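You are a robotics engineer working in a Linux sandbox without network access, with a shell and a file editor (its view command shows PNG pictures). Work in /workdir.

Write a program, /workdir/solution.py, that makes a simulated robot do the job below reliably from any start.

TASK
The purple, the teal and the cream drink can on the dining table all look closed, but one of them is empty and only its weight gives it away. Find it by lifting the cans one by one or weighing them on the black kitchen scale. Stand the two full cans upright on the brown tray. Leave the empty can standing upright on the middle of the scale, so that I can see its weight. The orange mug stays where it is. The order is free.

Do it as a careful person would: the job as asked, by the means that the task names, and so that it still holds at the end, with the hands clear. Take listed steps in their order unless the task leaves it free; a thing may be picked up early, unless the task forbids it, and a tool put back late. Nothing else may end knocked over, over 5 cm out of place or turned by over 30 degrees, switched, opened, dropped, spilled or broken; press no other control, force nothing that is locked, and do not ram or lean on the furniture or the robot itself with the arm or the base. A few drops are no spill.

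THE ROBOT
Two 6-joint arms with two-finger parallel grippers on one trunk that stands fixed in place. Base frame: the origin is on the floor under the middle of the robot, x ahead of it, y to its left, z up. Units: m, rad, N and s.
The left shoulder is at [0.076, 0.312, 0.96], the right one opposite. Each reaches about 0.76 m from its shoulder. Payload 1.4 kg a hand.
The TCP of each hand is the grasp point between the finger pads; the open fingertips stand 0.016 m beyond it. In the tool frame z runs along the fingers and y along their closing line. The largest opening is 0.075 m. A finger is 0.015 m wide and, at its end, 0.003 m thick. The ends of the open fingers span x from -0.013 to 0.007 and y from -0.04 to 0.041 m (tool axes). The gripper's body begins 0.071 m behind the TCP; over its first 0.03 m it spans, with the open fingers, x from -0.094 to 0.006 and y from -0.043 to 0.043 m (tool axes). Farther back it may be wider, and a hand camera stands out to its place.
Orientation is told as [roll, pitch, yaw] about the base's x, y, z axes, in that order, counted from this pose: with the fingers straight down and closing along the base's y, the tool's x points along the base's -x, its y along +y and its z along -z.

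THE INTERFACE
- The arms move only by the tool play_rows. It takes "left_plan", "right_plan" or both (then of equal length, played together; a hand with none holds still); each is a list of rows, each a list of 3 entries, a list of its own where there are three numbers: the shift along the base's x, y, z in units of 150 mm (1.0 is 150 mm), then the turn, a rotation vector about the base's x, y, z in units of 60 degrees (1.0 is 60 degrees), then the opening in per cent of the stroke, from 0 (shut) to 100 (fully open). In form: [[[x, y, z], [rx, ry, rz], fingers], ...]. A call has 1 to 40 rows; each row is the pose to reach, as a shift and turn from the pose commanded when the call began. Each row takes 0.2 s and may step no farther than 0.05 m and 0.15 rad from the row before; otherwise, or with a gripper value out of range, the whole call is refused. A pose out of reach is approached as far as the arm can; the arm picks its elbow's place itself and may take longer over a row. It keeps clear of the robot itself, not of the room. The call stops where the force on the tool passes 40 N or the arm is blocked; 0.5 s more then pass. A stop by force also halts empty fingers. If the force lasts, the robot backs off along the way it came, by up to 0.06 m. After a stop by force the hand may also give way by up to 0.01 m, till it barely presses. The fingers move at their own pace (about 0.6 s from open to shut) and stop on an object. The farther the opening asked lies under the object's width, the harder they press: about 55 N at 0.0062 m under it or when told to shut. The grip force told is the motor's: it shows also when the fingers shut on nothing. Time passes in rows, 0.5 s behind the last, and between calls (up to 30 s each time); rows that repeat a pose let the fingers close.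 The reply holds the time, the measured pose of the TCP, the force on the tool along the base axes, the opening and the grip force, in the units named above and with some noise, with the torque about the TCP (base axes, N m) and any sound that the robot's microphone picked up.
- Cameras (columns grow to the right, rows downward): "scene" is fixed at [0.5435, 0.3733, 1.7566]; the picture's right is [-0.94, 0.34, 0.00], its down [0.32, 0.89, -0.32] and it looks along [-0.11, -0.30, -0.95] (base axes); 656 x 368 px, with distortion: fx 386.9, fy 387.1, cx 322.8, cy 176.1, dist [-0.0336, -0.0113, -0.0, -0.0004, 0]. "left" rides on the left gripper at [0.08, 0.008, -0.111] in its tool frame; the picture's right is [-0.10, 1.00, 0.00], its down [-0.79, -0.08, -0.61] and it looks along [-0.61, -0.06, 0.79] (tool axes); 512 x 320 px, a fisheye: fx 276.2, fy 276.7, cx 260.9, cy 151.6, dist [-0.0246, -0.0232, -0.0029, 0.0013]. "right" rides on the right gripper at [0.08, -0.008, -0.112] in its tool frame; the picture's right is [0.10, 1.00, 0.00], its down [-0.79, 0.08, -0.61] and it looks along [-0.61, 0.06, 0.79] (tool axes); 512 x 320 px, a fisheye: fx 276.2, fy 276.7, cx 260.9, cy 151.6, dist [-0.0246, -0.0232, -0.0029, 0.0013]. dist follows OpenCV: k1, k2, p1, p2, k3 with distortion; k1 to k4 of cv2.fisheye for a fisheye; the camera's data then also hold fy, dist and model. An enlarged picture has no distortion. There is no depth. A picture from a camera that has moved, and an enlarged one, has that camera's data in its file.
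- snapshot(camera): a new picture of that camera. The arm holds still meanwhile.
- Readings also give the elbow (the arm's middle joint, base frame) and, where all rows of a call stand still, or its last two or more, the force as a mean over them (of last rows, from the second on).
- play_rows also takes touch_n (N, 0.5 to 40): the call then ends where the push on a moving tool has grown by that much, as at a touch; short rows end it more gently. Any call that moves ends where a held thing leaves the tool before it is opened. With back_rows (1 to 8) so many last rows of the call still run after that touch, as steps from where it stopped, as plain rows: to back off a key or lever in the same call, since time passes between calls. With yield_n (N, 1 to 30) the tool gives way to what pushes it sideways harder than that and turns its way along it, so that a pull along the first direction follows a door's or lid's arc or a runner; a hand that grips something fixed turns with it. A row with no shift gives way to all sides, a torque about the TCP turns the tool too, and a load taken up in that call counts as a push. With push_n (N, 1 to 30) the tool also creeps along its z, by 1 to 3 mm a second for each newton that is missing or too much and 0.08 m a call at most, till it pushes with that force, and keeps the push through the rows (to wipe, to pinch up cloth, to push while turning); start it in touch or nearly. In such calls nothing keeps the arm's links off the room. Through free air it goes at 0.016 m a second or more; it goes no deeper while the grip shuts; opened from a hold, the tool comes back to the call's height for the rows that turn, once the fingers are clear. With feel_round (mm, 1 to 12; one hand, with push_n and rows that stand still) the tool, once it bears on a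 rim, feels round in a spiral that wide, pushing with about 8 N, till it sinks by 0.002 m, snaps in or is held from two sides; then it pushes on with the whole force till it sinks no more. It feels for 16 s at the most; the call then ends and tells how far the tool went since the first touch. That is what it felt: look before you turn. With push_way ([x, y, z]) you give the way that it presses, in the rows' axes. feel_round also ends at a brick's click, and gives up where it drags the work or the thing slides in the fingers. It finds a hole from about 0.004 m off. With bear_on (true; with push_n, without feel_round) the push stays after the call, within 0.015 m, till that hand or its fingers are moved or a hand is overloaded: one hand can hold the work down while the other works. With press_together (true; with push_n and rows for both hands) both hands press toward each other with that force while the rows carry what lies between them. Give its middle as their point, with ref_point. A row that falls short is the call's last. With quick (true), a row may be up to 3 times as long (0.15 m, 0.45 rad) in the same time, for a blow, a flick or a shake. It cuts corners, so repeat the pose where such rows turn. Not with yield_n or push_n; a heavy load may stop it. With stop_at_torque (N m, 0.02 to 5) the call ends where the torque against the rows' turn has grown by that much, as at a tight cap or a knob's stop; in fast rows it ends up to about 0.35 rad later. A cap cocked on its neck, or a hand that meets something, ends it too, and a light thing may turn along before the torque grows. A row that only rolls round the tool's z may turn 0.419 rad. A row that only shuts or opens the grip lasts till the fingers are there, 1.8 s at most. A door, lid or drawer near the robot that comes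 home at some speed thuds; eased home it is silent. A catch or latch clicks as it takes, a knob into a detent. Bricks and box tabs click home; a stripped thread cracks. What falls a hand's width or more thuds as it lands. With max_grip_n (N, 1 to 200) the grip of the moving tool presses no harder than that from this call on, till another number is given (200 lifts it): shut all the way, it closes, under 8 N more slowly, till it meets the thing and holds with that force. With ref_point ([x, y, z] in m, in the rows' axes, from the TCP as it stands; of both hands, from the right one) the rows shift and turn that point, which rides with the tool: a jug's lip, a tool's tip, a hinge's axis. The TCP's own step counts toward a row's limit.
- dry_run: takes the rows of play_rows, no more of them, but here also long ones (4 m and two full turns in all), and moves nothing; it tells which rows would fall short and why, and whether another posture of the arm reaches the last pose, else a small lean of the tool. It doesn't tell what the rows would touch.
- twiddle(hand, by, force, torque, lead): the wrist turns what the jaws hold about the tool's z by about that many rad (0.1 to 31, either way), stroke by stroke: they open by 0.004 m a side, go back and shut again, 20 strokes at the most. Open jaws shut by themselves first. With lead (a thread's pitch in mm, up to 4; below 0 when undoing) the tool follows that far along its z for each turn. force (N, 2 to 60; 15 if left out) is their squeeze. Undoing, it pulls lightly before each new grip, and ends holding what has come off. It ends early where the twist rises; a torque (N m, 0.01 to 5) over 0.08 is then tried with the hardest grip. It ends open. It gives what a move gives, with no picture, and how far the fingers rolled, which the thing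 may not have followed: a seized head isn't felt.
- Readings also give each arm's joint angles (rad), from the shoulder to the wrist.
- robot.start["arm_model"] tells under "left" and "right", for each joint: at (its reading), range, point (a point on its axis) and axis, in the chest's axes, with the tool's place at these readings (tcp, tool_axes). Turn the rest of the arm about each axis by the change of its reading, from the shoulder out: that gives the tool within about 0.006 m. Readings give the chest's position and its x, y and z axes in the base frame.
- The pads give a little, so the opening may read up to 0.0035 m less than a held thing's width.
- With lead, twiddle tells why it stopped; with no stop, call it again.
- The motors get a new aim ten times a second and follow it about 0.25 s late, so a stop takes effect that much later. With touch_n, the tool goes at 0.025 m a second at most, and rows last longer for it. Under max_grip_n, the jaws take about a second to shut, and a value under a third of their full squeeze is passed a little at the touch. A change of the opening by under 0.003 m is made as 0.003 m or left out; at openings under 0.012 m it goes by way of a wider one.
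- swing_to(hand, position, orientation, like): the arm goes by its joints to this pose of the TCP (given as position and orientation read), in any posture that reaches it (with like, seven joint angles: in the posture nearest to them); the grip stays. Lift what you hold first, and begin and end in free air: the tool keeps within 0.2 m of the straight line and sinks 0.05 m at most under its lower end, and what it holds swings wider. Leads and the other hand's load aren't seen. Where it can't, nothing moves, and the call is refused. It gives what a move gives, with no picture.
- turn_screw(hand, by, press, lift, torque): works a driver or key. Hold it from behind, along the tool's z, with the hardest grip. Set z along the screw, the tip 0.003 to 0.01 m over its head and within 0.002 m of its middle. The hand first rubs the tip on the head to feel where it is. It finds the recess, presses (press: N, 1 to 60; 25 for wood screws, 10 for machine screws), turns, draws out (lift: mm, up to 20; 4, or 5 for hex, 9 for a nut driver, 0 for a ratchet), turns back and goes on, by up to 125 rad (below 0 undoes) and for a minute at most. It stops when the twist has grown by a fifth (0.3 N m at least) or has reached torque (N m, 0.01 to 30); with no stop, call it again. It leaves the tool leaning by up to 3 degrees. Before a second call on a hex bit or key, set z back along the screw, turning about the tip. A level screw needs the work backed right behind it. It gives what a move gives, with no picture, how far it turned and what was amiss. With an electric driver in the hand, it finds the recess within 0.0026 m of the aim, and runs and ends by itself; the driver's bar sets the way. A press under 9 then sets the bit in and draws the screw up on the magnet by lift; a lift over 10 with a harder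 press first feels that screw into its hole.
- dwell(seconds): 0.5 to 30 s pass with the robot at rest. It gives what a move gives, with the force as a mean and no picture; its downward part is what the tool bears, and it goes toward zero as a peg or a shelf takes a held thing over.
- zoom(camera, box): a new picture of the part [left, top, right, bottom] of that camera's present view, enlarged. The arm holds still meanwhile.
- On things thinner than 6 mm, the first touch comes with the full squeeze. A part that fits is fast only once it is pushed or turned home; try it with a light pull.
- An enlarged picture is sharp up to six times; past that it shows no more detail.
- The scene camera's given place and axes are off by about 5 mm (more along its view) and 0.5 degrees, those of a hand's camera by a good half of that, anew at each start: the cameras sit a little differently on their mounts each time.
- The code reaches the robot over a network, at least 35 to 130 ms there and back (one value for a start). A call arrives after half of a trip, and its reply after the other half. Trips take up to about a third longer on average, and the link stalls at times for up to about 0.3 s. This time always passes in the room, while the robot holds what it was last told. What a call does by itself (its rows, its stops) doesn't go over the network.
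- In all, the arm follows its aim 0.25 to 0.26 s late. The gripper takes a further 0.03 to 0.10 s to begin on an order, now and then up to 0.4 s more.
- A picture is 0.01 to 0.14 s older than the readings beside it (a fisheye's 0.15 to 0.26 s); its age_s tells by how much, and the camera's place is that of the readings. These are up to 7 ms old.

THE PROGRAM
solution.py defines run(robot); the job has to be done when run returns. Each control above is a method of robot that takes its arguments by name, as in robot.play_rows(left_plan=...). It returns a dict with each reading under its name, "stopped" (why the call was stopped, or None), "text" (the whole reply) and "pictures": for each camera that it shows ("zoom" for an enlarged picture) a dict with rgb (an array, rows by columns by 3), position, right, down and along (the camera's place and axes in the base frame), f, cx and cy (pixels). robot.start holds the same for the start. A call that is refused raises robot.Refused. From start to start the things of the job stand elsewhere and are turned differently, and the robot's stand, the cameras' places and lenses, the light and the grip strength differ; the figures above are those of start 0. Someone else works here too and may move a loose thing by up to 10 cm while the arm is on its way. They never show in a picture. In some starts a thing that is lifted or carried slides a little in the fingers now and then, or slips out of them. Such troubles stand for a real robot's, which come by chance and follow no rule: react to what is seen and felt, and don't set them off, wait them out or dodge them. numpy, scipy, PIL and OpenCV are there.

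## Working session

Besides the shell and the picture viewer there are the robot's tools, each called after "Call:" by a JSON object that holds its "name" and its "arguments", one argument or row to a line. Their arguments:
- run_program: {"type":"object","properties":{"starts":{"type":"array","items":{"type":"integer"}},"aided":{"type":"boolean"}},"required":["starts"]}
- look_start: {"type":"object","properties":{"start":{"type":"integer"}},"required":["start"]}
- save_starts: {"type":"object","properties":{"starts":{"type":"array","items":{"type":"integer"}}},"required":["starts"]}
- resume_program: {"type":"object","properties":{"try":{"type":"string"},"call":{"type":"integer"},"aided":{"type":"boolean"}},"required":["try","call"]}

Start 0 reads:
time_s: 0.0
left_position: [0.2501, 0.4785, 1.0122]
left_orientation: [0.012, 0.002, 0.0]
left_force: [-0.3, 0.0, 0.0]
left_wrist_torque: [0.06, 0.03, 0.0]
left_grip_width: 0.0749
left_gripper_force: 0.0
left_joint angles: [-0.646, 0.084, 0.0, 1.611, 1.442, 1.581, -0.646]
left_elbow: [0.094, 0.3248, 1.223]
right_position: [0.2599, -0.0739, 0.9704]
right_orientation: [-0.003, 0.014, 0.003]
right_force: [0.4, 0.2, 0.1]
right_wrist_torque: [-0.03, -0.01, 0.01]
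right_grip_width: 0.0749
right_gripper_force: 0.0
right_joint angles: [0.745, 0.243, 0.0, 1.592, 1.318, 1.566, 0.742]
right_elbow: [0.1209, -0.243, 1.216]
chest position: [0.0001, 0.0002, 0.9601]
chest axes: [[1.0, -0.0004, 0.0], [0.0004, 1.0, 0.0], [0.0, 0.0, 1.0]]
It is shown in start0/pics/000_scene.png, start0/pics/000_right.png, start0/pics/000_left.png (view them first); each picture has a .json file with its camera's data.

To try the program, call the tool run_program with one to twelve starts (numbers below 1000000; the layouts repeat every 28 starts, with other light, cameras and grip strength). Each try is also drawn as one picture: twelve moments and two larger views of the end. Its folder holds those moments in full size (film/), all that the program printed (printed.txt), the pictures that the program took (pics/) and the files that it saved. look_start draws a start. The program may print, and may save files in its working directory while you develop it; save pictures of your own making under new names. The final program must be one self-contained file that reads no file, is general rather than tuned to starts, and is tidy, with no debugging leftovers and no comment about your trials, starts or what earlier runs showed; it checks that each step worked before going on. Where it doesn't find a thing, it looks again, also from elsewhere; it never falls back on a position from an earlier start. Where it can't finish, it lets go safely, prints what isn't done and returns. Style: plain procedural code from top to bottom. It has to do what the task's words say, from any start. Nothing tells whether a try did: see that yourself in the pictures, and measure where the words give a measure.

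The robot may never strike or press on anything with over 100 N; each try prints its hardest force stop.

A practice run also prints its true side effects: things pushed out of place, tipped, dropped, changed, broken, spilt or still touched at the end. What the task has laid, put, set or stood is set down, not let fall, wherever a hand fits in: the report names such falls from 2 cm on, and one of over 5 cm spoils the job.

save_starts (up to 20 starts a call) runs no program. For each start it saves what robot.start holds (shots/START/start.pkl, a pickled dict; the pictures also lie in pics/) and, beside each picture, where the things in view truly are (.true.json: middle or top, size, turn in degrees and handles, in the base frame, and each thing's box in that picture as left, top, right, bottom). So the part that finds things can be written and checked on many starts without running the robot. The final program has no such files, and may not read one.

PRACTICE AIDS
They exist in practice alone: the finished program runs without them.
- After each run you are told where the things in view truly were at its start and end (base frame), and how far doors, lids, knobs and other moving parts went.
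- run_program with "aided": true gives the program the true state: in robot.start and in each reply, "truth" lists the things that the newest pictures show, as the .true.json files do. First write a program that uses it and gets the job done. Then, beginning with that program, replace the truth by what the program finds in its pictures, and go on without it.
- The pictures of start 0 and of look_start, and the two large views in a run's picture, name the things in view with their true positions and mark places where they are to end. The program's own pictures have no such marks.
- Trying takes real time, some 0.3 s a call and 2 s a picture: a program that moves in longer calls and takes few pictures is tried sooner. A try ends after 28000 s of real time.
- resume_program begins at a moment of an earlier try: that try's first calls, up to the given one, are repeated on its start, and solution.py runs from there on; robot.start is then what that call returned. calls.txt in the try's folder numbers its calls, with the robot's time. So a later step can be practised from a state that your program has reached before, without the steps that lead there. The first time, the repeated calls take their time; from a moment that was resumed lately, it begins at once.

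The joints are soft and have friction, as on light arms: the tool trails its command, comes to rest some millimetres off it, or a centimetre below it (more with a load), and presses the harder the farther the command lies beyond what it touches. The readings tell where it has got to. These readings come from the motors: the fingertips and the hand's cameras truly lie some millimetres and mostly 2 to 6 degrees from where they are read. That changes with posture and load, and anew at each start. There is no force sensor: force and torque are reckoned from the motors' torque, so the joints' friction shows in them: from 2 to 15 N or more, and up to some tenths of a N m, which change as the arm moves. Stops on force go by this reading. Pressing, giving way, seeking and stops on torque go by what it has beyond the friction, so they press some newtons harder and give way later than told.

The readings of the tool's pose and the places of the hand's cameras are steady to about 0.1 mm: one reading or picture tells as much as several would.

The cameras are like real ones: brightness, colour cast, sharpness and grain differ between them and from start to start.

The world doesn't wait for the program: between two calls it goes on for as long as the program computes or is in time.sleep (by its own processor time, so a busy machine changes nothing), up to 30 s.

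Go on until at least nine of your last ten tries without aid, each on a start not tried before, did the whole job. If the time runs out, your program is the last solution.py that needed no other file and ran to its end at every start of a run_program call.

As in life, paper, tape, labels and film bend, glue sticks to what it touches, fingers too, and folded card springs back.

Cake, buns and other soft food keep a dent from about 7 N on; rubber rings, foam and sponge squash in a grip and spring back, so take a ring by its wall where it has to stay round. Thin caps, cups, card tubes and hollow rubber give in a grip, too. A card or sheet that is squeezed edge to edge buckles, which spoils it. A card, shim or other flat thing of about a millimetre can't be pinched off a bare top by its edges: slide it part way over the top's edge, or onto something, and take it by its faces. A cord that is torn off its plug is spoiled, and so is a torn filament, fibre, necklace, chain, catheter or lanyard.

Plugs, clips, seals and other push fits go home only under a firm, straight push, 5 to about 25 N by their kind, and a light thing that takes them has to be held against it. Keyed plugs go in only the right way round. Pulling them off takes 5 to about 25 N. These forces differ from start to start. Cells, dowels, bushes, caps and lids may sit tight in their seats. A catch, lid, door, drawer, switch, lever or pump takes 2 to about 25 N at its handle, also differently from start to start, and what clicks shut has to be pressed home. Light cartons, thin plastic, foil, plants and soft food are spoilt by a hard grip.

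```bash
cd /workdir; ls -laR . | head -50; cat start0/pics/*.json; nproc; python3 -c "import cv2, scipy, numpy; print(cv2.__version__, scipy.__version__, numpy.__version__)"
```

```text
.:
total 16
drwxr-xr-x  4 agent agent 4096 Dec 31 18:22 .
drwxr-xr-x 22 root  root  4096 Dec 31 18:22 ..
drwxr-xr-x  2 agent agent 4096 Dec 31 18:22 pics
drwxr-xr-x  3 agent agent 4096 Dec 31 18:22 start0

./pics:
total 8
drwxr-xr-x 2 agent agent 4096 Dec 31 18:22 .
drwxr-xr-x 4 agent agent 4096 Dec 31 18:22 ..

./start0:
total 12
drwxr-xr-x 3 agent agent 4096 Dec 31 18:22 .
drwxr-xr-x 4 agent agent 4096 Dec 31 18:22 ..
drwxr-xr-x 2 agent agent 4096 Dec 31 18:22 pics

./start0/pics:
total 868
drwxr-xr-x 2 agent agent   4096 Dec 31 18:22 .
drwxr-xr-x 3 agent agent   4096 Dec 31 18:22 ..
-rw-r--r-- 1 agent agent    276 Jan  1  1970 000_left.json
-rw-r--r-- 1 agent agent 226280 Jan  1  1970 000_left.png
-rw-r--r-- 1 agent agent    277 Jan  1  1970 000_right.json
-rw-r--r-- 1 agent agent 241369 Jan  1  1970 000_right.png
-rw-r--r-- 1 agent agent    275 Jan  1  1970 000_scene.json
-rw-r--r-- 1 agent agent 394011 Jan  1  1970 000_scene.png
{"position": [0.1697, 0.4839, 1.1237], "right": [0.0974, 0.9952, 0.0112], "down": [0.7878, -0.084, 0.6102], "along": [0.6082, -0.0507, -0.7922], "f": 276.2, "cx": 260.9, "cy": 151.6, "fy": 276.7, "dist": [-0.0246, -0.0232, -0.0029, 0.0013], "model": "fisheye", "age_s": 0.238}{"position": [0.181, -0.0812, 1.0828], "right": [-0.1009, 0.9949, -0.0029], "down": [0.7945, 0.0823, 0.6016], "along": [0.5988, 0.0584, -0.7988], "f": 276.2, "cx": 260.9, "cy": 151.6, "fy": 276.7, "dist": [-0.0246, -0.0232, -0.0029, 0.0013], "model": "fisheye", "age_s": 0.185}{"position": [0.5435, 0.3733, 1.7566], "right": [-0.9396, 0.3423, 0.0], "down": [0.3239, 0.8889, -0.324], "along":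 [-0.1109, -0.3044, -0.9461], "f": 386.9, "cx": 322.8, "cy": 176.1, "fy": 387.1, "dist": [-0.0336, -0.0113, -0.0, -0.0004, 0], "model": "radial", "age_s": 0.033}2
4.12.0 1.16.1 2.3.5
```

View /workdir/start0/pics/000_scene.png

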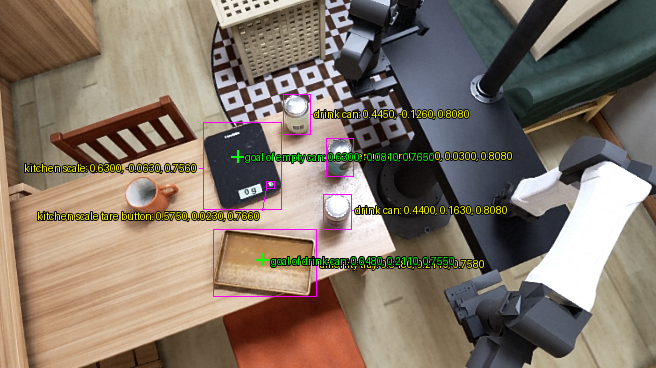

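View /workdir/start0/pics/000_right.png

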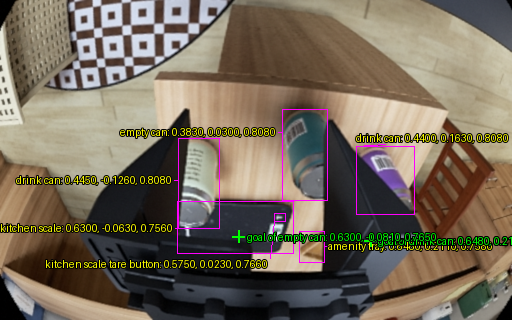

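View /workdir/start0/pics/000_left.png

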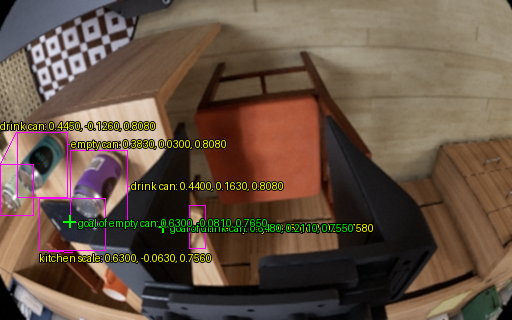

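Call:
{"name": "save_starts", "arguments": {
  "starts": [0,1,2,3,4,5,6,7,8,9,10,11,12,13,14,15,16,17,18,19]
}}

```text
shots/0: start.pkl, pics/000_scene.true.json, pics/000_right.true.json, pics/000_left.true.json
shots/1: start.pkl, pics/000_scene.true.json, pics/000_right.true.json, pics/000_left.true.json
shots/2: start.pkl, pics/000_scene.true.json, pics/000_right.true.json, pics/000_left.true.json
shots/3: start.pkl, pics/000_scene.true.json, pics/000_right.true.json, pics/000_left.true.json
shots/4: start.pkl, pics/000_scene.true.json, pics/000_right.true.json, pics/000_left.true.json
shots/5: start.pkl, pics/000_scene.true.json, pics/000_right.true.json, pics/000_left.true.json
shots/6: start.pkl, pics/000_scene.true.json, pics/000_right.true.json, pics/000_left.true.json
shots/7: start.pkl, pics/000_scene.true.json, pics/000_right.true.json, pics/000_left.true.json
shots/8: start.pkl, pics/000_scene.true.json, pics/000_right.true.json, pics/000_left.true.json
shots/9: start.pkl, pics/000_scene.true.json, pics/000_right.true.json, pics/000_left.true.json
shots/10: start.pkl, pics/000_scene.true.json, pics/000_right.true.json, pics/000_left.true.json
shots/11: start.pkl, pics/000_scene.true.json, pics/000_right.true.json, pics/000_left.true.json
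shots/12: start.pkl, pics/000_scene.true.json, pics/000_right.true.json, pics/000_left.true.json
shots/13: start.pkl, pics/000_scene.true.json, pics/000_right.true.json, pics/000_left.true.json
shots/14: start.pkl, pics/000_scene.true.json, pics/000_right.true.json, pics/000_left.true.json
shots/15: start.pkl, pics/000_scene.true.json, pics/000_right.true.json, pics/000_left.true.json
shots/16: start.pkl, pics/000_scene.true.json, pics/000_right.true.json, pics/000_left.true.json
shots/17: start.pkl, pics/000_scene.true.json, pics/000_right.true.json, pics/000_left.true.json
shots/18: start.pkl, pics/000_scene.true.json, pics/000_right.true.json, pics/000_left.true.json
shots/19: start.pkl, pics/000_scene.true.json, pics/000_right.true.json, pics/000_left.true.json
```

```bash
cd /workdir; ls shots/0 shots/0/pics; cat shots/0/pics/000_scene.true.json; echo; python3 -c "
import pickle
d=pickle.load(open('shots/0/start.pkl','rb'))
for k,v in d.items():
    if k=='pictures':
        for c,p in v.items(): print(c,{a:(b if a!='rgb' else b.shape) for a,b in p.items()})
    else: print(k,':',v)
"
```

```text
shots/0:
pics
start.pkl

shots/0/pics:
000_left.json
000_left.png
000_left.true.json
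000_right.json
000_right.png
000_right.true.json
000_scene.json
000_scene.png
000_scene.true.json
{"time_s": 0.0, "things": [{"name": "drink can", "centre": [0.44, 0.163, 0.808], "size": [0.066, 0.066, 0.122], "yaw": 156.0, "tilt": 0, "foot_top_z": [0.747, 0.869], "box": [323, 194, 351, 229]}, {"name": "amenity tray", "centre": [0.648, 0.211, 0.758], "size": [0.24, 0.14, 0.022], "yaw": 153.0, "tilt": 0, "foot_top_z": [0.747, 0.769], "box": [213, 229, 316, 296]}, {"name": "drink can", "centre": [0.445, -0.126, 0.808], "size": [0.066, 0.066, 0.122], "yaw": 49.0, "tilt": 0, "foot_top_z": [0.747, 0.869], "box": [283, 94, 310, 134]}, {"name": "empty can", "centre": [0.383, 0.03, 0.808], "size": [0.066, 0.066, 0.122], "yaw": -151.0, "tilt": 0, "foot_top_z": [0.747, 0.869], "box": [326, 138, 353, 176]}, {"name": "kitchen scale pan", "top": [0.63, -0.081, 0.765], "size": [0.146, 0.14], "yaw": 180.0}, {"name": "kitchen scale tare button", "centre": [0.575, 0.023, 0.766], "handles": [[0.575, 0.023, 0.768]], "moves": "slides", "axis": [0.0, 0.0, -1.0], "now": -0.0, "shut_open": [0.0, 0.002], "box": [266, 181, 274, 188]}, {"name": "kitchen scale", "centre": [0.63, -0.063, 0.756], "size": [0.17, 0.22, 0.018], "yaw": 180.0, "tilt": 0, "foot_top_z": [0.747, 0.765], "box": [203, 122, 281, 209]}]}
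stopped : None
text : time_s: 0.0
left_position: [0.2501, 0.4785, 1.0122]
left_orientation: [0.012, 0.002, 0.0]
left_force: [-0.3, 0.0, 0.0]
left_wrist_torque: [0.06, 0.03, 0.0]
left_grip_width: 0.0749
left_gripper_force: 0.0
left_joint angles: [-0.646, 0.084, 0.0, 1.611, 1.442, 1.581, -0.646]
left_elbow: [0.094, 0.3248, 1.223]
right_position: [0.2599, -0.0739, 0.9704]
right_orientation: [-0.003, 0.014, 0.003]
right_force: [0.4, 0.2, 0.1]
right_wrist_torque: [-0.03, -0.01, 0.01]
right_grip_width: 0.0749
right_gripper_force: 0.0
right_joint angles: [0.745, 0.243, 0.0, 1.592, 1.318, 1.566, 0.742]
right_elbow: [0.1209, -0.243, 1.216]
chest position: [0.0001, 0.0002, 0.9601]
chest axes: [[1.0, -0.0004, 0.0], [0.0004, 1.0, 0.0], [0.0, 0.0, 1.0]]
time_s : 0.0
left_position : [0.2501, 0.4785, 1.0122]
left_orientation : [0.012, 0.002, 0.0]
left_force : [-0.3, 0.0, 0.0]
left_wrist_torque : [0.06, 0.03, 0.0]
left_grip_width : 0.0749
left_gripper_force : 0.0
left_joint angles : [-0.646, 0.084, 0.0, 1.611, 1.442, 1.581, -0.646]
left_elbow : [0.094, 0.3248, 1.223]
right_position : [0.2599, -0.0739, 0.9704]
right_orientation : [-0.003, 0.014, 0.003]
right_force : [0.4, 0.2, 0.1]
right_wrist_torque : [-0.03, -0.01, 0.01]
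right_grip_width : 0.0749
right_gripper_force : 0.0
right_joint angles : [0.745, 0.243, 0.0, 1.592, 1.318, 1.566, 0.742]
right_elbow : [0.1209, -0.243, 1.216]
chest position : [0.0001, 0.0002, 0.9601]
chest axes : [[1.0, -0.0004, 0.0], [0.0004, 1.0, 0.0], [0.0, 0.0, 1.0]]
scene {'position': array([0.5435, 0.3733, 1.7566]), 'right': array([-0.9396,  0.3423,  0.    ]), 'down': array([ 0.3239,  0.8889, -0.324 ]), 'along': array([-0.1109, -0.3044, -0.9461]), 'f': 386.9, 'cx': 322.8, 'cy': 176.1, 'fy': 387.1, 'dist': array([-0.0336, -0.0113, -0.    , -0.0004,  0.    ]), 'model': 'radial', 'age_s': 0.033, 'rgb': (368, 656, 3)}
right {'position': array([ 0.181 , -0.0812,  1.0828]), 'right': array([-0.1009,  0.9949, -0.0029]), 'down': array([0.7945, 0.0823, 0.6016]), 'along': array([ 0.5988,  0.0584, -0.7988]), 'f': 276.2, 'cx': 260.9, 'cy': 151.6, 'fy': 276.7, 'dist': array([-0.0246, -0.0232, -0.0029,  0.0013]), 'model': 'fisheye', 'age_s': 0.185, 'rgb': (320, 512, 3)}
left {'position': array([0.1697, 0.4839, 1.1237]), 'right': array([0.0974, 0.9952, 0.0112]), 'down': array([ 0.7878, -0.084 ,  0.6102]), 'along': array([ 0.6082, -0.0507, -0.7922]), 'f': 276.2, 'cx': 260.9, 'cy': 151.6, 'fy': 276.7, 'dist': array([-0.0246, -0.0232, -0.0029,  0.0013]), 'model': 'fisheye', 'age_s': 0.238, 'rgb': (320, 512, 3)}
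arm_model : {'left': {'at': [-0.6456, 0.0843, 0.0, 1.61094, 1.44077, 1.58092, -0.64525], 'range': [[-2.58309, 3.01942], [-1.53589, 2.05949], [0.0, 0.0], [0.03491, 3.05433], [-1.53589, 1.53589], [0.03491, 3.10669], [-2.05949, 2.05949]], 'point': [[0.06, 0.3, -0.0409], [0.076, 0.312, 0.0], [0.076, 0.312, 0.0], [0.0937, 0.3254, 0.2631], [0.2939, 0.4761, 0.2922], [0.3257, 0.5002, 0.2184], [0.2941, 0.4768, 0.1829]], 'axis': [[0.0, 0.0, -1.0], [-0.6017, 0.7987, 0.0], [0.0, 0.0, 0.0], [-0.6017, 0.7987, 0.0], [-0.6017, 0.7987, 0.0], [0.7987, 0.6017, 0.0056], [0.0017, -0.0115, 0.9999]], 'slides': [False, False, False, False, False, False, False], 'tcp': [0.2499, 0.4783, 0.052], 'tool_axes': [[-1.0, -0.0005, 0.0017], [-0.0004, 0.9999, 0.0115], [-0.0017, 0.0115, -0.9999]]}, 'right': {'at': [0.74526, 0.2433, 0.0, 1.59226, 1.3186, 1.56486, 0.74176], 'range': [[-2.58309, 3.01942], [-1.53589, 2.05949], [0.0, 0.0], [0.03491, 3.05433], [-1.53589, 1.53589], [0.03491, 3.10669], [-2.05949, 2.05949]], 'point': [[0.06, -0.3, -0.0409], [0.0747, -0.2864, 0.0], [0.0747, -0.2864, 0.0], [0.1214, -0.2433, 0.2562], [0.3067, -0.0723, 0.25], [0.3351, -0.0461, 0.1755], [0.3056, -0.0731, 0.1407]], 'axis': [[0.0, 0.0, 1.0], [-0.6782, 0.7349, 0.0], [0.0, 0.0, 0.0], [-0.6782, 0.7349, 0.0], [-0.6782, 0.7349, 0.0], [-0.7348, -0.6781, 0.0125], [-0.0132, -0.0042, -0.9999]], 'slides': [False, False, False, False, False, False, False], 'tcp': [0.2599, -0.0738, 0.0103], 'tool_axes': [[-0.9999, -0.0036, 0.0132], [-0.0036, 1.0, -0.0041], [-0.0132, -0.0042, -0.9999]]}}
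```

Call:
{"name": "save_starts", "arguments": {
  "starts": [20,21,22,23,24,25,26,27,28,29,30,31,32,33,34,35,36,37,38,39]
}}

```text
shots/20: start.pkl, pics/000_scene.true.json, pics/000_right.true.json, pics/000_left.true.json
shots/21: start.pkl, pics/000_scene.true.json, pics/000_right.true.json, pics/000_left.true.json
shots/22: start.pkl, pics/000_scene.true.json, pics/000_right.true.json, pics/000_left.true.json
shots/23: start.pkl, pics/000_scene.true.json, pics/000_right.true.json, pics/000_left.true.json
shots/24: start.pkl, pics/000_scene.true.json, pics/000_right.true.json, pics/000_left.true.json
shots/25: start.pkl, pics/000_scene.true.json, pics/000_right.true.json, pics/000_left.true.json
shots/26: start.pkl, pics/000_scene.true.json, pics/000_right.true.json, pics/000_left.true.json
shots/27: start.pkl, pics/000_scene.true.json, pics/000_right.true.json, pics/000_left.true.json
shots/28: start.pkl, pics/000_scene.true.json, pics/000_right.true.json, pics/000_left.true.json
shots/29: start.pkl, pics/000_scene.true.json, pics/000_right.true.json, pics/000_left.true.json
shots/30: start.pkl, pics/000_scene.true.json, pics/000_right.true.json, pics/000_left.true.json
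shots/31: start.pkl, pics/000_scene.true.json, pics/000_right.true.json, pics/000_left.true.json
shots/32: start.pkl, pics/000_scene.true.json, pics/000_right.true.json, pics/000_left.true.json
shots/33: start.pkl, pics/000_scene.true.json, pics/000_right.true.json, pics/000_left.true.json
shots/34: start.pkl, pics/000_scene.true.json, pics/000_right.true.json, pics/000_left.true.json
shots/35: start.pkl, pics/000_scene.true.json, pics/000_right.true.json, pics/000_left.true.json
shots/36: start.pkl, pics/000_scene.true.json, pics/000_right.true.json, pics/000_left.true.json
shots/37: start.pkl, pics/000_scene.true.json, pics/000_right.true.json, pics/000_left.true.json
shots/38: start.pkl, pics/000_scene.true.json, pics/000_right.true.json, pics/000_left.true.json
shots/39: start.pkl, pics/000_scene.true.json, pics/000_right.true.json, pics/000_left.true.json
```

```bash
cd /workdir; cat > tab.py <<'E'
import pickle, json, sys, numpy as np
for s in range(40):
    d=pickle.load(open(f'shots/{s}/start.pkl','rb'))
    t=json.load(open(f'shots/{s}/pics/000_scene.true.json'))['things']
    c=d['pictures']['scene']
    print(s,'cam',c['position'],c['along'],c['f'],c['rgb'].shape,'L',d['left_position'],'R',d['right_position'],'chest',d['chest position'])
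    for x in t:
        print('     ',x['name'],x.get('centre',x.get('top')),x.get('size'),x.get('yaw'))
E
python3 tab.py | head -170
```

```text
0 cam [0.5435 0.3733 1.7566] [-0.1109 -0.3044 -0.9461] 386.9 (368, 656, 3) L [0.2501, 0.4785, 1.0122] R [0.2599, -0.0739, 0.9704] chest [0.0001, 0.0002, 0.9601]
      drink can [0.44, 0.163, 0.808] [0.066, 0.066, 0.122] 156.0
      amenity tray [0.648, 0.211, 0.758] [0.24, 0.14, 0.022] 153.0
      drink can [0.445, -0.126, 0.808] [0.066, 0.066, 0.122] 49.0
      empty can [0.383, 0.03, 0.808] [0.066, 0.066, 0.122] -151.0
      kitchen scale pan [0.63, -0.081, 0.765] [0.146, 0.14] 180.0
      kitchen scale tare button [0.575, 0.023, 0.766] None None
      kitchen scale [0.63, -0.063, 0.756] [0.17, 0.22, 0.018] 180.0
1 cam [0.568  0.4298 1.7327] [-0.1698 -0.3963 -0.9023] 442.6 (368, 656, 3) L [0.2617, 0.4605, 1.0087] R [0.2541, -0.0986, 1.0181] chest [0.0001, -0.0001, 0.9598]
      drink can [0.367, 0.144, 0.808] [0.066, 0.066, 0.122] 137.0
      amenity tray [0.698, 0.111, 0.758] [0.24, 0.14, 0.022] -176.0
      drink can [0.36, -0.101, 0.808] [0.066, 0.066, 0.122] -168.0
      empty can [0.395, 0.021, 0.808] [0.066, 0.066, 0.122] 94.0
      kitchen scale pan [0.63, -0.181, 0.765] [0.146, 0.14] 180.0
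      kitchen scale tare button [0.575, -0.077, 0.766] None None
2 cam [0.4466 0.0522 1.7975] [-0.0015  0.0609 -0.9981] 367.9 (368, 656, 3) L [0.2638, 0.4587, 0.9697] R [0.2596, -0.0873, 1.0086] chest [-0.0, -0.0002, 0.96]
      drink can [0.438, 0.14, 0.808] [0.066, 0.066, 0.122] -50.0
      amenity tray [0.685, 0.1, 0.758] [0.24, 0.14, 0.022] 16.0
      drink can [0.471, -0.103, 0.808] [0.066, 0.066, 0.122] 12.0
      empty can [0.422, 0.007, 0.808] [0.066, 0.066, 0.122] 130.0
      kitchen scale pan [0.63, -0.181, 0.765] [0.146, 0.14] 180.0
      kitchen scale tare button [0.575, -0.077, 0.766] None None
3 cam [0.6304 0.1632 1.7752] [-0.1771 -0.1293 -0.9757] 382.5 (368, 656, 3) L [0.3011, 0.1424, 0.9697] R [0.3041, -0.1355, 0.9707] chest [0.0001, 0.0, 0.9599]
      drink can [0.364, 0.114, 0.808] [0.066, 0.066, 0.122] 86.0
      amenity tray [0.66, 0.15, 0.758] [0.24, 0.14, 0.022] -1.0
      drink can [0.472, -0.122, 0.808] [0.066, 0.066, 0.122] -109.0
      empty can [0.413, -0.003, 0.808] [0.066, 0.066, 0.122] -56.0
      kitchen scale pan [0.63, -0.131, 0.765] [0.146, 0.14] 180.0
      kitchen scale tare button [0.575, -0.027, 0.766] None None
      kitchen scale [0.63, -0.113, 0.756] [0.17, 0.22, 0.018] 180.0
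4 cam [ 0.4739 -0.1138  1.806 ] [-0.1123  0.2081 -0.9716] 495.6 (368, 656, 3) L [0.3333, 0.2141, 0.9705] R [0.2605, -0.0841, 1.003] chest [-0.0, 0.0, 0.9601]
      drink can [0.312, 0.199, 0.808] [0.066, 0.066, 0.122] -51.0
      amenity tray [0.649, 0.163, 0.758] [0.24, 0.14, 0.022] 170.0
      drink can [0.32, -0.05, 0.808] [0.066, 0.066, 0.122] -89.0
      empty can [0.415, 0.027, 0.808] [0.066, 0.066, 0.122] -66.0
      kitchen scale pan [0.58, -0.081, 0.765] [0.146, 0.14] 180.0
      kitchen scale tare button [0.525, 0.023, 0.766] None None
      kitchen scale [0.58, -0.063, 0.756] [0.17, 0.22, 0.018] 180.0
5 cam [ 1.1595 -0.0038  1.968 ] [-0.5531  0.0322 -0.8325] 499.8 (368, 656, 3) L [0.3183, 0.1037, 0.971] R [0.304, -0.1375, 0.9711] chest [0.0001, 0.0001, 0.9601]
      drink can [0.402, 0.131, 0.808] [0.066, 0.066, 0.122] -35.0
      amenity tray [0.642, 0.162, 0.758] [0.24, 0.14, 0.022] 155.0
      drink can [0.312, -0.202, 0.808] [0.066, 0.066, 0.122] 126.0
      empty can [0.331, -0.078, 0.808] [0.066, 0.066, 0.122] -146.0
      kitchen scale pan [0.58, -0.131, 0.765] [0.146, 0.14] 180.0
      kitchen scale tare button [0.525, -0.027, 0.766] None None
      kitchen scale [0.58, -0.113, 0.756] [0.17, 0.22, 0.018] 180.0
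6 cam [0.7733 0.2753 1.7344] [-0.2531 -0.2454 -0.9358] 338.8 (368, 656, 3) L [0.2488, 0.4783, 0.969] R [0.3208, -0.0892, 0.9708] chest [0.0001, 0.0, 0.9599]
      drink can [0.496, 0.126, 0.808] [0.066, 0.066, 0.122] -140.0
      amenity tray [0.7, 0.215, 0.758] [0.24, 0.14, 0.022] 11.0
      drink can [0.485, -0.077, 0.808] [0.066, 0.066, 0.122] -140.0
      empty can [0.381, 0.035, 0.808] [0.066, 0.066, 0.122] -134.0
      kitchen scale pan [0.63, -0.081, 0.765] [0.146, 0.14] 180.0
      kitchen scale tare button [0.575, 0.023, 0.766] None None
      kitchen scale [0.63, -0.063, 0.756] [0.17, 0.22, 0.018] 180.0
7 cam [0.6684 0.2082 1.816 ] [-0.1633 -0.1961 -0.9669] 363.1 (368, 656, 3) L [0.2781, 0.4423, 1.0121] R [0.3463, -0.192, 0.9706] chest [0.0001, -0.0, 0.96]
      drink can [0.455, 0.067, 0.808] [0.066, 0.066, 0.122] -42.0
      amenity tray [0.751, 0.093, 0.758] [0.24, 0.14, 0.022] -157.0
      drink can [0.441, -0.196, 0.808] [0.066, 0.066, 0.122] 139.0
      empty can [0.465, -0.046, 0.808] [0.066, 0.066, 0.122] -18.0
      kitchen scale pan [0.63, -0.181, 0.765] [0.146, 0.14] 180.0
      kitchen scale tare button [0.575, -0.077, 0.766] None None
      kitchen scale [0.63, -0.163, 0.756] [0.17, 0.22, 0.018] 180.0
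8 cam [0.2026 0.0809 1.7695] [ 0.1892  0.0414 -0.9811] 356.4 (368, 656, 3) L [0.2735, 0.4454, 1.0091] R [0.3045, -0.1368, 0.9711] chest [-0.0, 0.0, 0.9602]
      drink can [0.337, 0.153, 0.808] [0.066, 0.066, 0.122] 161.0
      amenity tray [0.547, 0.137, 0.758] [0.24, 0.14, 0.022] 1.0
      drink can [0.352, -0.206, 0.808] [0.066, 0.066, 0.122] 106.0
      empty can [0.407, -0.071, 0.808] [0.066, 0.066, 0.122] -8.0
      kitchen scale pan [0.58, -0.181, 0.765] [0.146, 0.14] 180.0
      kitchen scale tare button [0.525, -0.077, 0.766] None None
      kitchen scale [0.58, -0.163, 0.756] [0.17, 0.22, 0.018] 180.0
9 cam [ 0.5392 -0.1434  1.8373] [-0.0983  0.218  -0.971 ] 499.8 (368, 656, 3) L [0.3416, 0.1931, 0.9703] R [0.3148, -0.1068, 0.9705] chest [-0.0, -0.0002, 0.96]
      drink can [0.33, 0.172, 0.808] [0.066, 0.066, 0.122] -89.0
      amenity tray [0.73, 0.136, 0.758] [0.24, 0.14, 0.022] -174.0
      drink can [0.431, -0.055, 0.808] [0.066, 0.066, 0.122] -122.0
      empty can [0.326, 0.057, 0.808] [0.066, 0.066, 0.122] 14.0
      kitchen scale pan [0.58, -0.131, 0.765] [0.146, 0.14] 180.0
      kitchen scale tare button [0.525, -0.027, 0.766] None None
      kitchen scale [0.58, -0.113, 0.756] [0.17, 0.22, 0.018] 180.0
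10 cam [ 0.7293 -0.0324  1.7839] [-0.3329  0.0614 -0.941 ] 371.7 (368, 656, 3) L [0.3048, 0.1323, 0.9706] R [0.3074, -0.1273, 1.0082] chest [-0.0001, 0.0001, 0.96]
      drink can [0.324, 0.116, 0.808] [0.066, 0.066, 0.122] 172.0
      amenity tray [0.689, 0.103, 0.758] [0.24, 0.14, 0.022] 177.0
      drink can [0.35, -0.14, 0.808] [0.066, 0.066, 0.122] 115.0
      empty can [0.309, -0.005, 0.808] [0.066, 0.066, 0.122] -168.0
      kitchen scale pan [0.58, -0.131, 0.765] [0.146, 0.14] 180.0
      kitchen scale tare button [0.525, -0.027, 0.766] None None
      kitchen scale [0.58, -0.113, 0.756] [0.17, 0.22, 0.018] 180.0
11 cam [ 0.1441 -0.0326  1.7981] [ 0.2557  0.047  -0.9656] 363.5 (368, 656, 3) L [0.3077, 0.127, 0.9708] R [0.2948, -0.1571, 1.0142] chest [-0.0, 0.0001, 0.96]
      drink can [0.33, 0.115, 0.808] [0.066, 0.066, 0.122] -107.0
      amenity tray [0.65, 0.165, 0.758] [0.24, 0.14, 0.022] -164.0
      drink can [0.306, -0.124, 0.808] [0.066, 0.066, 0.122] -111.0
      empty can [0.403, -0.095, 0.808] [0.066, 0.066, 0.122] 180.0
      kitchen scale pan [0.58, -0.131, 0.765] [0.146, 0.14] 180.0
      kitchen scale tare button [0.525, -0.027, 0.766] None None
      kitchen scale [0.58, -0.113, 0.756] [0.17, 0.22, 0.018] 180.0
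12 cam [0.5273 0.1408 1.7911] [-0.1123 -0.1025 -0.9884] 359.2 (368, 656, 3) L [0.3007, 0.1455, 1.0218] R [0.2667, -0.0581, 0.9705] chest [0.0, 0.0, 0.96]
      drink can [0.383, 0.151, 0.808] [0.066, 0.066, 0.122] -104.0
      amenity tray [0.608, 0.191, 0.758] [0.24, 0.14, 0.022] 15.0
      drink can [0.356, -0.04, 0.808] [0.066, 0.066, 0.122] -118.0
      empty can [0.4, 0.057, 0.808] [0.066, 0.066, 0.122] 180.0
      kitchen scale pan [0.58, -0.081, 0.765] [0.146, 0.14] 180.0
      kitchen scale tare button [0.525, 0.023, 0.766] None None
      kitchen scale [0.58, -0.063, 0.756] [0.17, 0.22, 0.018] 180.0
13 cam [ 0.5872 -0.2628  1.7148] [-0.2097  0.3499 -0.913 ] 443.0 (368, 656, 3) L [0.3002, 0.1461, 0.9708] R [0.308, -0.1239, 0.9706] chest [-0.0, 0.0, 0.96]
      drink can [0.324, 0.143, 0.808] [0.066, 0.066, 0.122] 108.0
      amenity tray [0.547, 0.122, 0.758] [0.24, 0.14, 0.022] 174.0
      drink can [0.338, -0.174, 0.808] [0.066, 0.066, 0.122] 63.0
      empty can [0.408, -0.035, 0.808] [0.066, 0.066, 0.122] -22.0
      kitchen scale pan [0.58, -0.131, 0.765] [0.146, 0.14] 180.0
      kitchen scale tare button [0.525, -0.027, 0.766] None None
      kitchen scale [0.58, -0.113, 0.756] [0.17, 0.22, 0.018] 180.0
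14 cam [0.6088 0.1628 1.8212] [-0.1766 -0.0812 -0.9809] 331.4 (368, 656, 3) L [0.3302, 0.2158, 0.9708] R [0.3072, -0.1274, 0.971] chest [-0.0, -0.0001, 0.9599]
      drink can [0.393, 0.179, 0.808] [0.066, 0.066, 0.122] 42.0
      amenity tray [0.724, 0.18, 0.758] [0.24, 0.14, 0.022] 175.0
      drink can [0.372, -0.093, 0.808] [0.066, 0.066, 0.122] -10.0
      empty can [0.352, 0.037, 0.808] [0.066, 0.066, 0.122] -18.0
      kitchen scale pan [0.58, -0.081, 0.765] [0.146, 0.14] 180.0
      kitchen scale tare button [0.525, 0.023, 0.766] None None
      kitchen scale [0.58, -0.063, 0.756] [0.17, 0.22, 0.018] 180.0
15 cam [0.752  0.1235 1.7218] [-0.3046 -0.0547 -0.9509] 392.0 (368, 656, 3) L [0.341, 0.1958, 0.9709] R [0.3138, -0.1076, 0.9711] chest [-0.0001, 0.0001, 0.96]
      drink can [0.434, 0.252, 0.808] [0.066, 0.066, 0.122] -102.0
      amenity tray [0.656, 0.182, 0.758] [0.24, 0.14, 0.022] 178.0
      drink can [0.427, -0.092, 0.808] [0.066, 0.066, 0.122] -53.0
      empty can [0.445, 0.109, 0.808] [0.066, 0.066, 0.122] -12.0
      kitchen scale pan [0.58, -0.081, 0.765] [0.146, 0.14] 180.0
      kitchen scale tare button [0.525, 0.023, 0.766] None None
      kitchen scale [0.58, -0.063, 0.756] [0.17, 0.22, 0.018] 180.0
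16 cam [ 0.2445 -0.0169  2.1588] [ 0.0921  0.0268 -0.9954] 499.8 (368, 656, 3) L [0.3201, 0.0919, 0.9713] R [0.2927, -0.1592, 0.9953] chest [0.0, 0.0001, 0.96]
      drink can [0.334, 0.085, 0.808] [0.066, 0.066, 0.122] -34.0
      amenity tray [0.608, 0.11, 0.758] [0.24, 0.14, 0.022] -7.0
      drink can [0.307, -0.111, 0.808] [0.066, 0.066, 0.122] -97.0
      empty can [0.425, -0.081, 0.808] [0.066, 0.066, 0.122] 13.0
      kitchen scale pan [0.58, -0.181, 0.765] [0.146, 0.14] 180.0
      kitchen scale tare button [0.525, -0.077, 0.766] None None
      kitchen scale [0.58, -0.163, 0.756] [0.17, 0.22, 0.018] 180.0
17 cam [ 0.1676 -0.0018  1.7773] [ 0.2384  0.0585 -0.9694] 386.1 (368, 656, 3) L [0.33, 0.2159, 0.996] R [0.3132, -0.1124, 0.9717] chest [0.0, 0.0, 0.9599]
      drink can [0.349, 0.185, 0.808] [0.066, 0.066, 0.122] -149.0
      amenity tray [0.608, 0.202, 0.758] [0.24, 0.14, 0.022] 32.0
      drink can [0.338, -0.04, 0.808] [0.066, 0.066, 0.122] -76.0
      empty can [0.433, 0.022, 0.808] [0.066, 0.066, 0.122] 80.0
      kitchen scale pan [0.58, -0.081, 0.765] [0.146, 0.14] 180.0
      kitchen scale tare button [0.525, 0.023, 0.766] None None
      kitchen scale [0.58, -0.063, 0.756] [0.17, 0.22, 0.018] 180.0
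18 cam [0.7111 0.0664 2.1084] [-0.2333 -0.0369 -0.9717] 481.8 (368, 656, 3) L [0.3145, 0.1185, 0.9705] R [0.2951, -0.1532, 1.0166] chest [0.0001, 0.0, 0.9601]
      drink can [0.344, 0.166, 0.808] [0.066, 0.066, 0.122] -116.0
      amenity tray [0.648, 0.101, 0.758] [0.24, 0.14, 0.022] 1.0
      drink can [0.354, -0.139, 0.808] [0.066, 0.066, 0.122] 90.0
      empty can [0.373, -0.046, 0.808] [0.066, 0.066, 0.122] -51.0
      kitchen scale pan [0.58, -0.131, 0.765] [0.146, 0.14] 180.0
      kitchen scale tare button [0.525, -0.027, 0.766] None None
      kitchen scale [0.58, -0.113, 0.756] [0.17, 0.22, 0.018] 180.0
19 cam [ 0.6745 -0.0899  1.7642] [-0.2721  0.2454 -0.9305] 466.3 (368, 656, 3) L [0.3232, 0.2291, 0.995] R [0.265, -0.0657, 0.9706] chest [-0.0001, -0.0, 0.9602]
      drink can [0.387, 0.234, 0.808] [0.066, 0.066, 0.122] -25.0
      amenity tray [0.631, 0.192, 0.758] [0.24, 0.14, 0.022] 10.0
      drink can [0.429, -0.088, 0.808] [0.066, 0.066, 0.122] 151.0
      empty can [0.33, 0.103, 0.808] [0.066, 0.066, 0.122] 107.0
      kitchen scale pan [0.58, -0.081, 0.765] [0.146, 0.14] -180.0
      kitchen scale tare button [0.525, 0.023, 0.766] None None
      kitchen scale [0.58, -0.063, 0.756] [0.17, 0.22, 0.018] -180.0
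20 cam [0.1885 0.1124 1.7698] [ 0.1707 -0.1237 -0.9775] 366.5 (368, 656, 3) L [0.3389, 0.2046, 0.9708] R [0.3031, -0.1367, 0.9938] chest [-0.0, -0.0002, 0.9601]
      drink can [0.315, 0.181, 0.808] [0.066, 0.066, 0.122] 143.0
      amenity tray [0.636, 0.106, 0.758] [0.24, 0.14, 0.022] -5.0
      drink can [0.311, -0.115, 0.808] [0.066, 0.066, 0.122] -139.0
      empty can [0.387, 0.056, 0.808] [0.066, 0.066, 0.122] -70.0
      kitchen scale pan [0.58, -0.131, 0.765] [0.146, 0.14] 180.0
      kitchen scale tare button [0.525, -0.027, 0.766] None None
      kitchen scale [0.58, -0.113, 0.756] [0.17, 0.22, 0.018] 180.0
21 cam [ 0.634  -0.0657  1.8118] [-0.2026  0.2196 -0.9543] 498.1 (368, 656, 3) L [0.3392, 0.1958, 0.9709] R [0.2695, -0.0476, 0.97] chest [0.0, -0.0001, 0.9602]
      drink can [0.414, 0.251, 0.808] [0.066, 0.066, 0.122] -17.0
      amenity tray [0.68, 0.233, 0.758] [0.24, 0.14, 0.022] -4.0
      drink can [0.427, -0.09, 0.808] [0.066, 0.066, 0.122] -82.0Traceback (most recent call last):
  File "/workdir/tab.py", line 8, in <module>
    print('     ',x['name'],x.get('centre',x.get('top')),x.get('size'),x.get('yaw'))
    ~~~~~^^^^^^^^^^^^^^^^^^^^^^^^^^^^^^^^^^^^^^^^^^^^^^^^^^^^^^^^^^^^^^^^^^^^^^^^^^^
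BrokenPipeError: [Errno 32] Broken pipe
```

```bash
cd /workdir; python3 tab.py | sed -n 168,260p; cat > mont.py <<'E'
import pickle, sys, numpy as np, cv2
def mont(ims, cols):
    h=max(i.shape[0] for i in ims); w=max(i.shape[1] for i in ims)
    rows=(len(ims)+cols-1)//cols
    out=np.zeros((rows*h,cols*w,3),np.uint8)
    for k,i in enumerate(ims):
        out[k//cols*h:k//cols*h+i.shape[0], k%cols*w:k%cols*w+i.shape[1]]=i
    return out
if __name__=='__main__':
  for b in range(0,40,9):
    ims=[]
    for s in range(b,min(b+9,40)):
        d=pickle.load(open(f'shots/{s}/start.pkl','rb'))
        im=d['pictures']['scene']['rgb'][:,:,::-1].copy()
        cv2.putText(im,str(s),(5,25),0,0.9,(0,0,255),2)
        ims.append(im)
    cv2.imwrite(f'pics/m{b}.png',mont(ims,3))
E
python3 mont.py
```

```text
      drink can [0.414, 0.251, 0.808] [0.066, 0.066, 0.122] -17.0
      amenity tray [0.68, 0.233, 0.758] [0.24, 0.14, 0.022] -4.0
      drink can [0.427, -0.09, 0.808] [0.066, 0.066, 0.122] -82.0
      empty can [0.315, 0.116, 0.808] [0.066, 0.066, 0.122] -132.0
      kitchen scale pan [0.58, -0.081, 0.765] [0.146, 0.14] 180.0
      kitchen scale tare button [0.525, 0.023, 0.766] None None
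      kitchen scale [0.58, -0.063, 0.756] [0.17, 0.22, 0.018] 180.0
22 cam [0.0187 0.0912 2.1139] [ 0.2899 -0.0597 -0.9552] 499.8 (368, 656, 3) L [0.3158, 0.1058, 0.9712] R [0.347, -0.1886, 0.9703] chest [0.0002, 0.0, 0.9602]
      drink can [0.347, 0.104, 0.808] [0.066, 0.066, 0.122] 33.0
      amenity tray [0.606, 0.166, 0.758] [0.24, 0.14, 0.022] -26.0
      drink can [0.324, -0.167, 0.808] [0.066, 0.066, 0.122] 63.0
      empty can [0.387, -0.011, 0.808] [0.066, 0.066, 0.122] 147.0
      kitchen scale pan [0.58, -0.131, 0.765] [0.146, 0.14] 180.0
      kitchen scale tare button [0.525, -0.027, 0.766] None None
      kitchen scale [0.58, -0.113, 0.756] [0.17, 0.22, 0.018] 180.0
23 cam [0.1644 0.0625 1.7699] [ 0.2191 -0.068  -0.9733] 404.5 (368, 656, 3) L [0.3388, 0.2051, 0.971] R [0.3122, -0.1189, 0.9909] chest [-0.0001, -0.0001, 0.9601]
      drink can [0.358, 0.209, 0.808] [0.066, 0.066, 0.122] -157.0
      amenity tray [0.587, 0.173, 0.758] [0.24, 0.14, 0.022] -5.0
      drink can [0.314, -0.119, 0.808] [0.066, 0.066, 0.122] 142.0
      empty can [0.44, 0.024, 0.808] [0.066, 0.066, 0.122] -4.0
      kitchen scale pan [0.58, -0.081, 0.765] [0.146, 0.14] 180.0
      kitchen scale tare button [0.525, 0.023, 0.766] None None
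      kitchen scale [0.58, -0.063, 0.756] [0.17, 0.22, 0.018] 180.0
24 cam [ 0.4635 -0.1086  1.827 ] [-0.0936  0.1983 -0.9757] 499.8 (368, 656, 3) L [0.289, 0.1663, 1.0246] R [0.3166, -0.1042, 0.9707] chest [0.0, 0.0001, 0.96]
      drink can [0.308, 0.189, 0.808] [0.066, 0.066, 0.122] 169.0
      amenity tray [0.656, 0.171, 0.758] [0.24, 0.14, 0.022] -169.0
      drink can [0.375, -0.154, 0.808] [0.066, 0.066, 0.122] 2.0
      empty can [0.382, 0.021, 0.808] [0.066, 0.066, 0.122] -107.0
      kitchen scale pan [0.58, -0.081, 0.765] [0.146, 0.14] 180.0
      kitchen scale tare button [0.525, 0.023, 0.766] None None
      kitchen scale [0.58, -0.063, 0.756] [0.17, 0.22, 0.018] 180.0
25 cam [0.4732 0.1385 1.8422] [-0.1145 -0.089  -0.9894] 326.8 (368, 656, 3) L [0.2952, 0.1543, 0.991] R [0.2976, -0.1505, 0.9703] chest [0.0, -0.0, 0.9598]
      drink can [0.468, 0.111, 0.808] [0.066, 0.066, 0.122] -107.0
      amenity tray [0.665, 0.147, 0.758] [0.24, 0.14, 0.022] -157.0
      drink can [0.316, -0.121, 0.808] [0.066, 0.066, 0.122] 101.0
      empty can [0.303, 0.038, 0.808] [0.066, 0.066, 0.122] 13.0
      kitchen scale pan [0.58, -0.131, 0.765] [0.146, 0.14] 180.0
      kitchen scale [0.58, -0.113, 0.756] [0.17, 0.22, 0.018] 180.0
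26 cam [ 0.7028 -0.0997  1.7061] [-0.3269  0.2061 -0.9223] 428.9 (368, 656, 3) L [0.3106, 0.1194, 0.9712] R [0.3137, -0.1091, 0.9705] chest [-0.0, 0.0001, 0.9599]
      drink can [0.41, 0.164, 0.808] [0.066, 0.066, 0.122] -161.0
      amenity tray [0.59, 0.107, 0.758] [0.24, 0.14, 0.022] 180.0
      drink can [0.428, -0.1, 0.808] [0.066, 0.066, 0.122] 6.0
      empty can [0.354, 0.03, 0.808] [0.066, 0.066, 0.122] 82.0
      kitchen scale pan [0.58, -0.131, 0.765] [0.146, 0.14] 180.0
      kitchen scale tare button [0.525, -0.027, 0.766] None None
      kitchen scale [0.58, -0.113, 0.756] [0.17, 0.22, 0.018] 180.0
27 cam [0.3965 0.3751 1.8198] [ 0.0587 -0.3841 -0.9214] 499.8 (368, 656, 3) L [0.2584, 0.4675, 0.9692] R [0.3065, -0.1291, 1.0072] chest [0.0001, 0.0001, 0.9602]
      drink can [0.455, 0.134, 0.808] [0.066, 0.066, 0.122] -4.0
      amenity tray [0.685, 0.181, 0.758] [0.24, 0.14, 0.022] -168.0
      drink can [0.373, -0.165, 0.808] [0.066, 0.066, 0.122] -21.0
      empty can [0.394, 0.049, 0.808] [0.066, 0.066, 0.122] -89.0
      kitchen scale pan [0.58, -0.131, 0.765] [0.146, 0.14] 180.0
      kitchen scale tare button [0.525, -0.027, 0.766] None None
      kitchen scale [0.58, -0.113, 0.756] [0.17, 0.22, 0.018] 180.0
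28 cam [0.4812 0.5066 2.087 ] [-0.0359 -0.329  -0.9436] 499.8 (368, 656, 3) L [0.251, 0.4798, 0.9938] R [0.3145, -0.1088, 0.9704] chest [0.0001, 0.0001, 0.96]
      drink can [0.44, 0.163, 0.808] [0.066, 0.066, 0.122] 156.0
      amenity tray [0.648, 0.211, 0.758] [0.24, 0.14, 0.022] 153.0
      drink can [0.445, -0.126, 0.808] [0.066, 0.066, 0.122] 49.0
      empty can [0.383, 0.03, 0.808] [0.066, 0.066, 0.122] -151.0
      kitchen scale pan [0.63, -0.081, 0.765] [0.146, 0.14] 180.0
      kitchen scale tare button [0.575, 0.023, 0.766] None None
      kitchen scale [0.63, -0.063, 0.756] [0.17, 0.22, 0.018] 180.0
29 cam [ 0.6609 -0.3132  1.7626] [-0.1841  0.3637 -0.9131] 448.6 (368, 656, 3) L [0.3046, 0.1342, 0.9711] R [0.3114, -0.116, 0.9706] chest [-0.0001, 0.0001, 0.9602]
      drink can [0.367, 0.144, 0.808] [0.066, 0.066, 0.122] 137.0
      amenity tray [0.698, 0.111, 0.758] [0.24, 0.14, 0.022] -176.0
      drink can [0.36, -0.101, 0.808] [0.066, 0.066, 0.122] -168.0
      empty can [0.395, 0.021, 0.808] [0.066, 0.066, 0.122] 94.0
      kitchen scale pan [0.63, -0.181, 0.765] [0.146, 0.14] 180.0
      kitchen scale tare button [0.575, -0.077, 0.766] None None
      kitchen scale [0.63, -0.163, 0.756] [0.17, 0.22, 0.018] 180.0
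30 cam [0.7003 0.0313 1.7778] [-0.2682  0.0485 -0.9621] 393.0 (368, 656, 3) L [0.2639, 0.4575, 1.0092] R [0.3064, -0.1294, 0.9706] chest [0.0001, 0.0002, 0.96]
      drink can [0.438, 0.14, 0.808] [0.066, 0.066, 0.122] -50.0
      amenity tray [0.685, 0.1, 0.758] [0.24, 0.14, 0.022] 16.0
      drink can [0.471, -0.103, 0.808] [0.066, 0.066, 0.122] 12.0
      empty can [0.422, 0.007, 0.808] [0.066, 0.066, 0.122] 130.0
      kitchen scale pan [0.63, -0.181, 0.765] [0.146, 0.14] 180.0
      kitchen scale tare button [0.575, -0.077, 0.766] None None
      kitchen scale [0.63, -0.163, 0.756] [0.17, 0.22, 0.018] 180.0
31 cam [ 0.5918 -0.3129  1.7321] [-0.1431  0.3671 -0.9191] 499.5 (368, 656, 3) L [0.3055, 0.1334, 0.9697] R [0.3122, -0.1156, 0.9704] chest [-0.0001, 0.0001, 0.96]
      drink can [0.364, 0.114, 0.808] [0.066, 0.066, 0.122] 86.0
      amenity tray [0.66, 0.15, 0.758] [0.24, 0.14, 0.022] -1.0
      drink can [0.472, -0.122, 0.808] [0.066, 0.066, 0.122] -109.0
      empty can [0.413, -0.003, 0.808] [0.066, 0.066, 0.122] -56.0
      kitchen scale pan [0.63, -0.131, 0.765] [0.146, 0.14] 180.0
      kitchen scale tare button [0.575, -0.027, 0.766] None None
      kitchen scale [0.63, -0.113, 0.756] [0.17, 0.22, 0.018] 180.0
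32 cam [ 0.6813 -0.0745  1.7748] [-0.2967  0.234  -0.9259] 435.3 (368, 656, 3) L [0.2977, 0.1541, 1.0279] R [0.2652, -0.0666, 0.97] chest [0.0001, -0.0, 0.96]
      drink can [0.312, 0.199, 0.808] [0.066, 0.066, 0.122] -51.0
      amenity tray [0.649, 0.163, 0.758] [0.24, 0.14, 0.022] 170.0
      drink can [0.32, -0.05, 0.808] [0.066, 0.066, 0.122] -89.0
      empty can [0.415, 0.027, 0.808] [0.066, 0.066, 0.122] -66.0
      kitchen scale pan [0.58, -0.081, 0.765] [0.146, 0.14] 180.0
      kitchen scale tare button [0.525, 0.023, 0.766] None None
```

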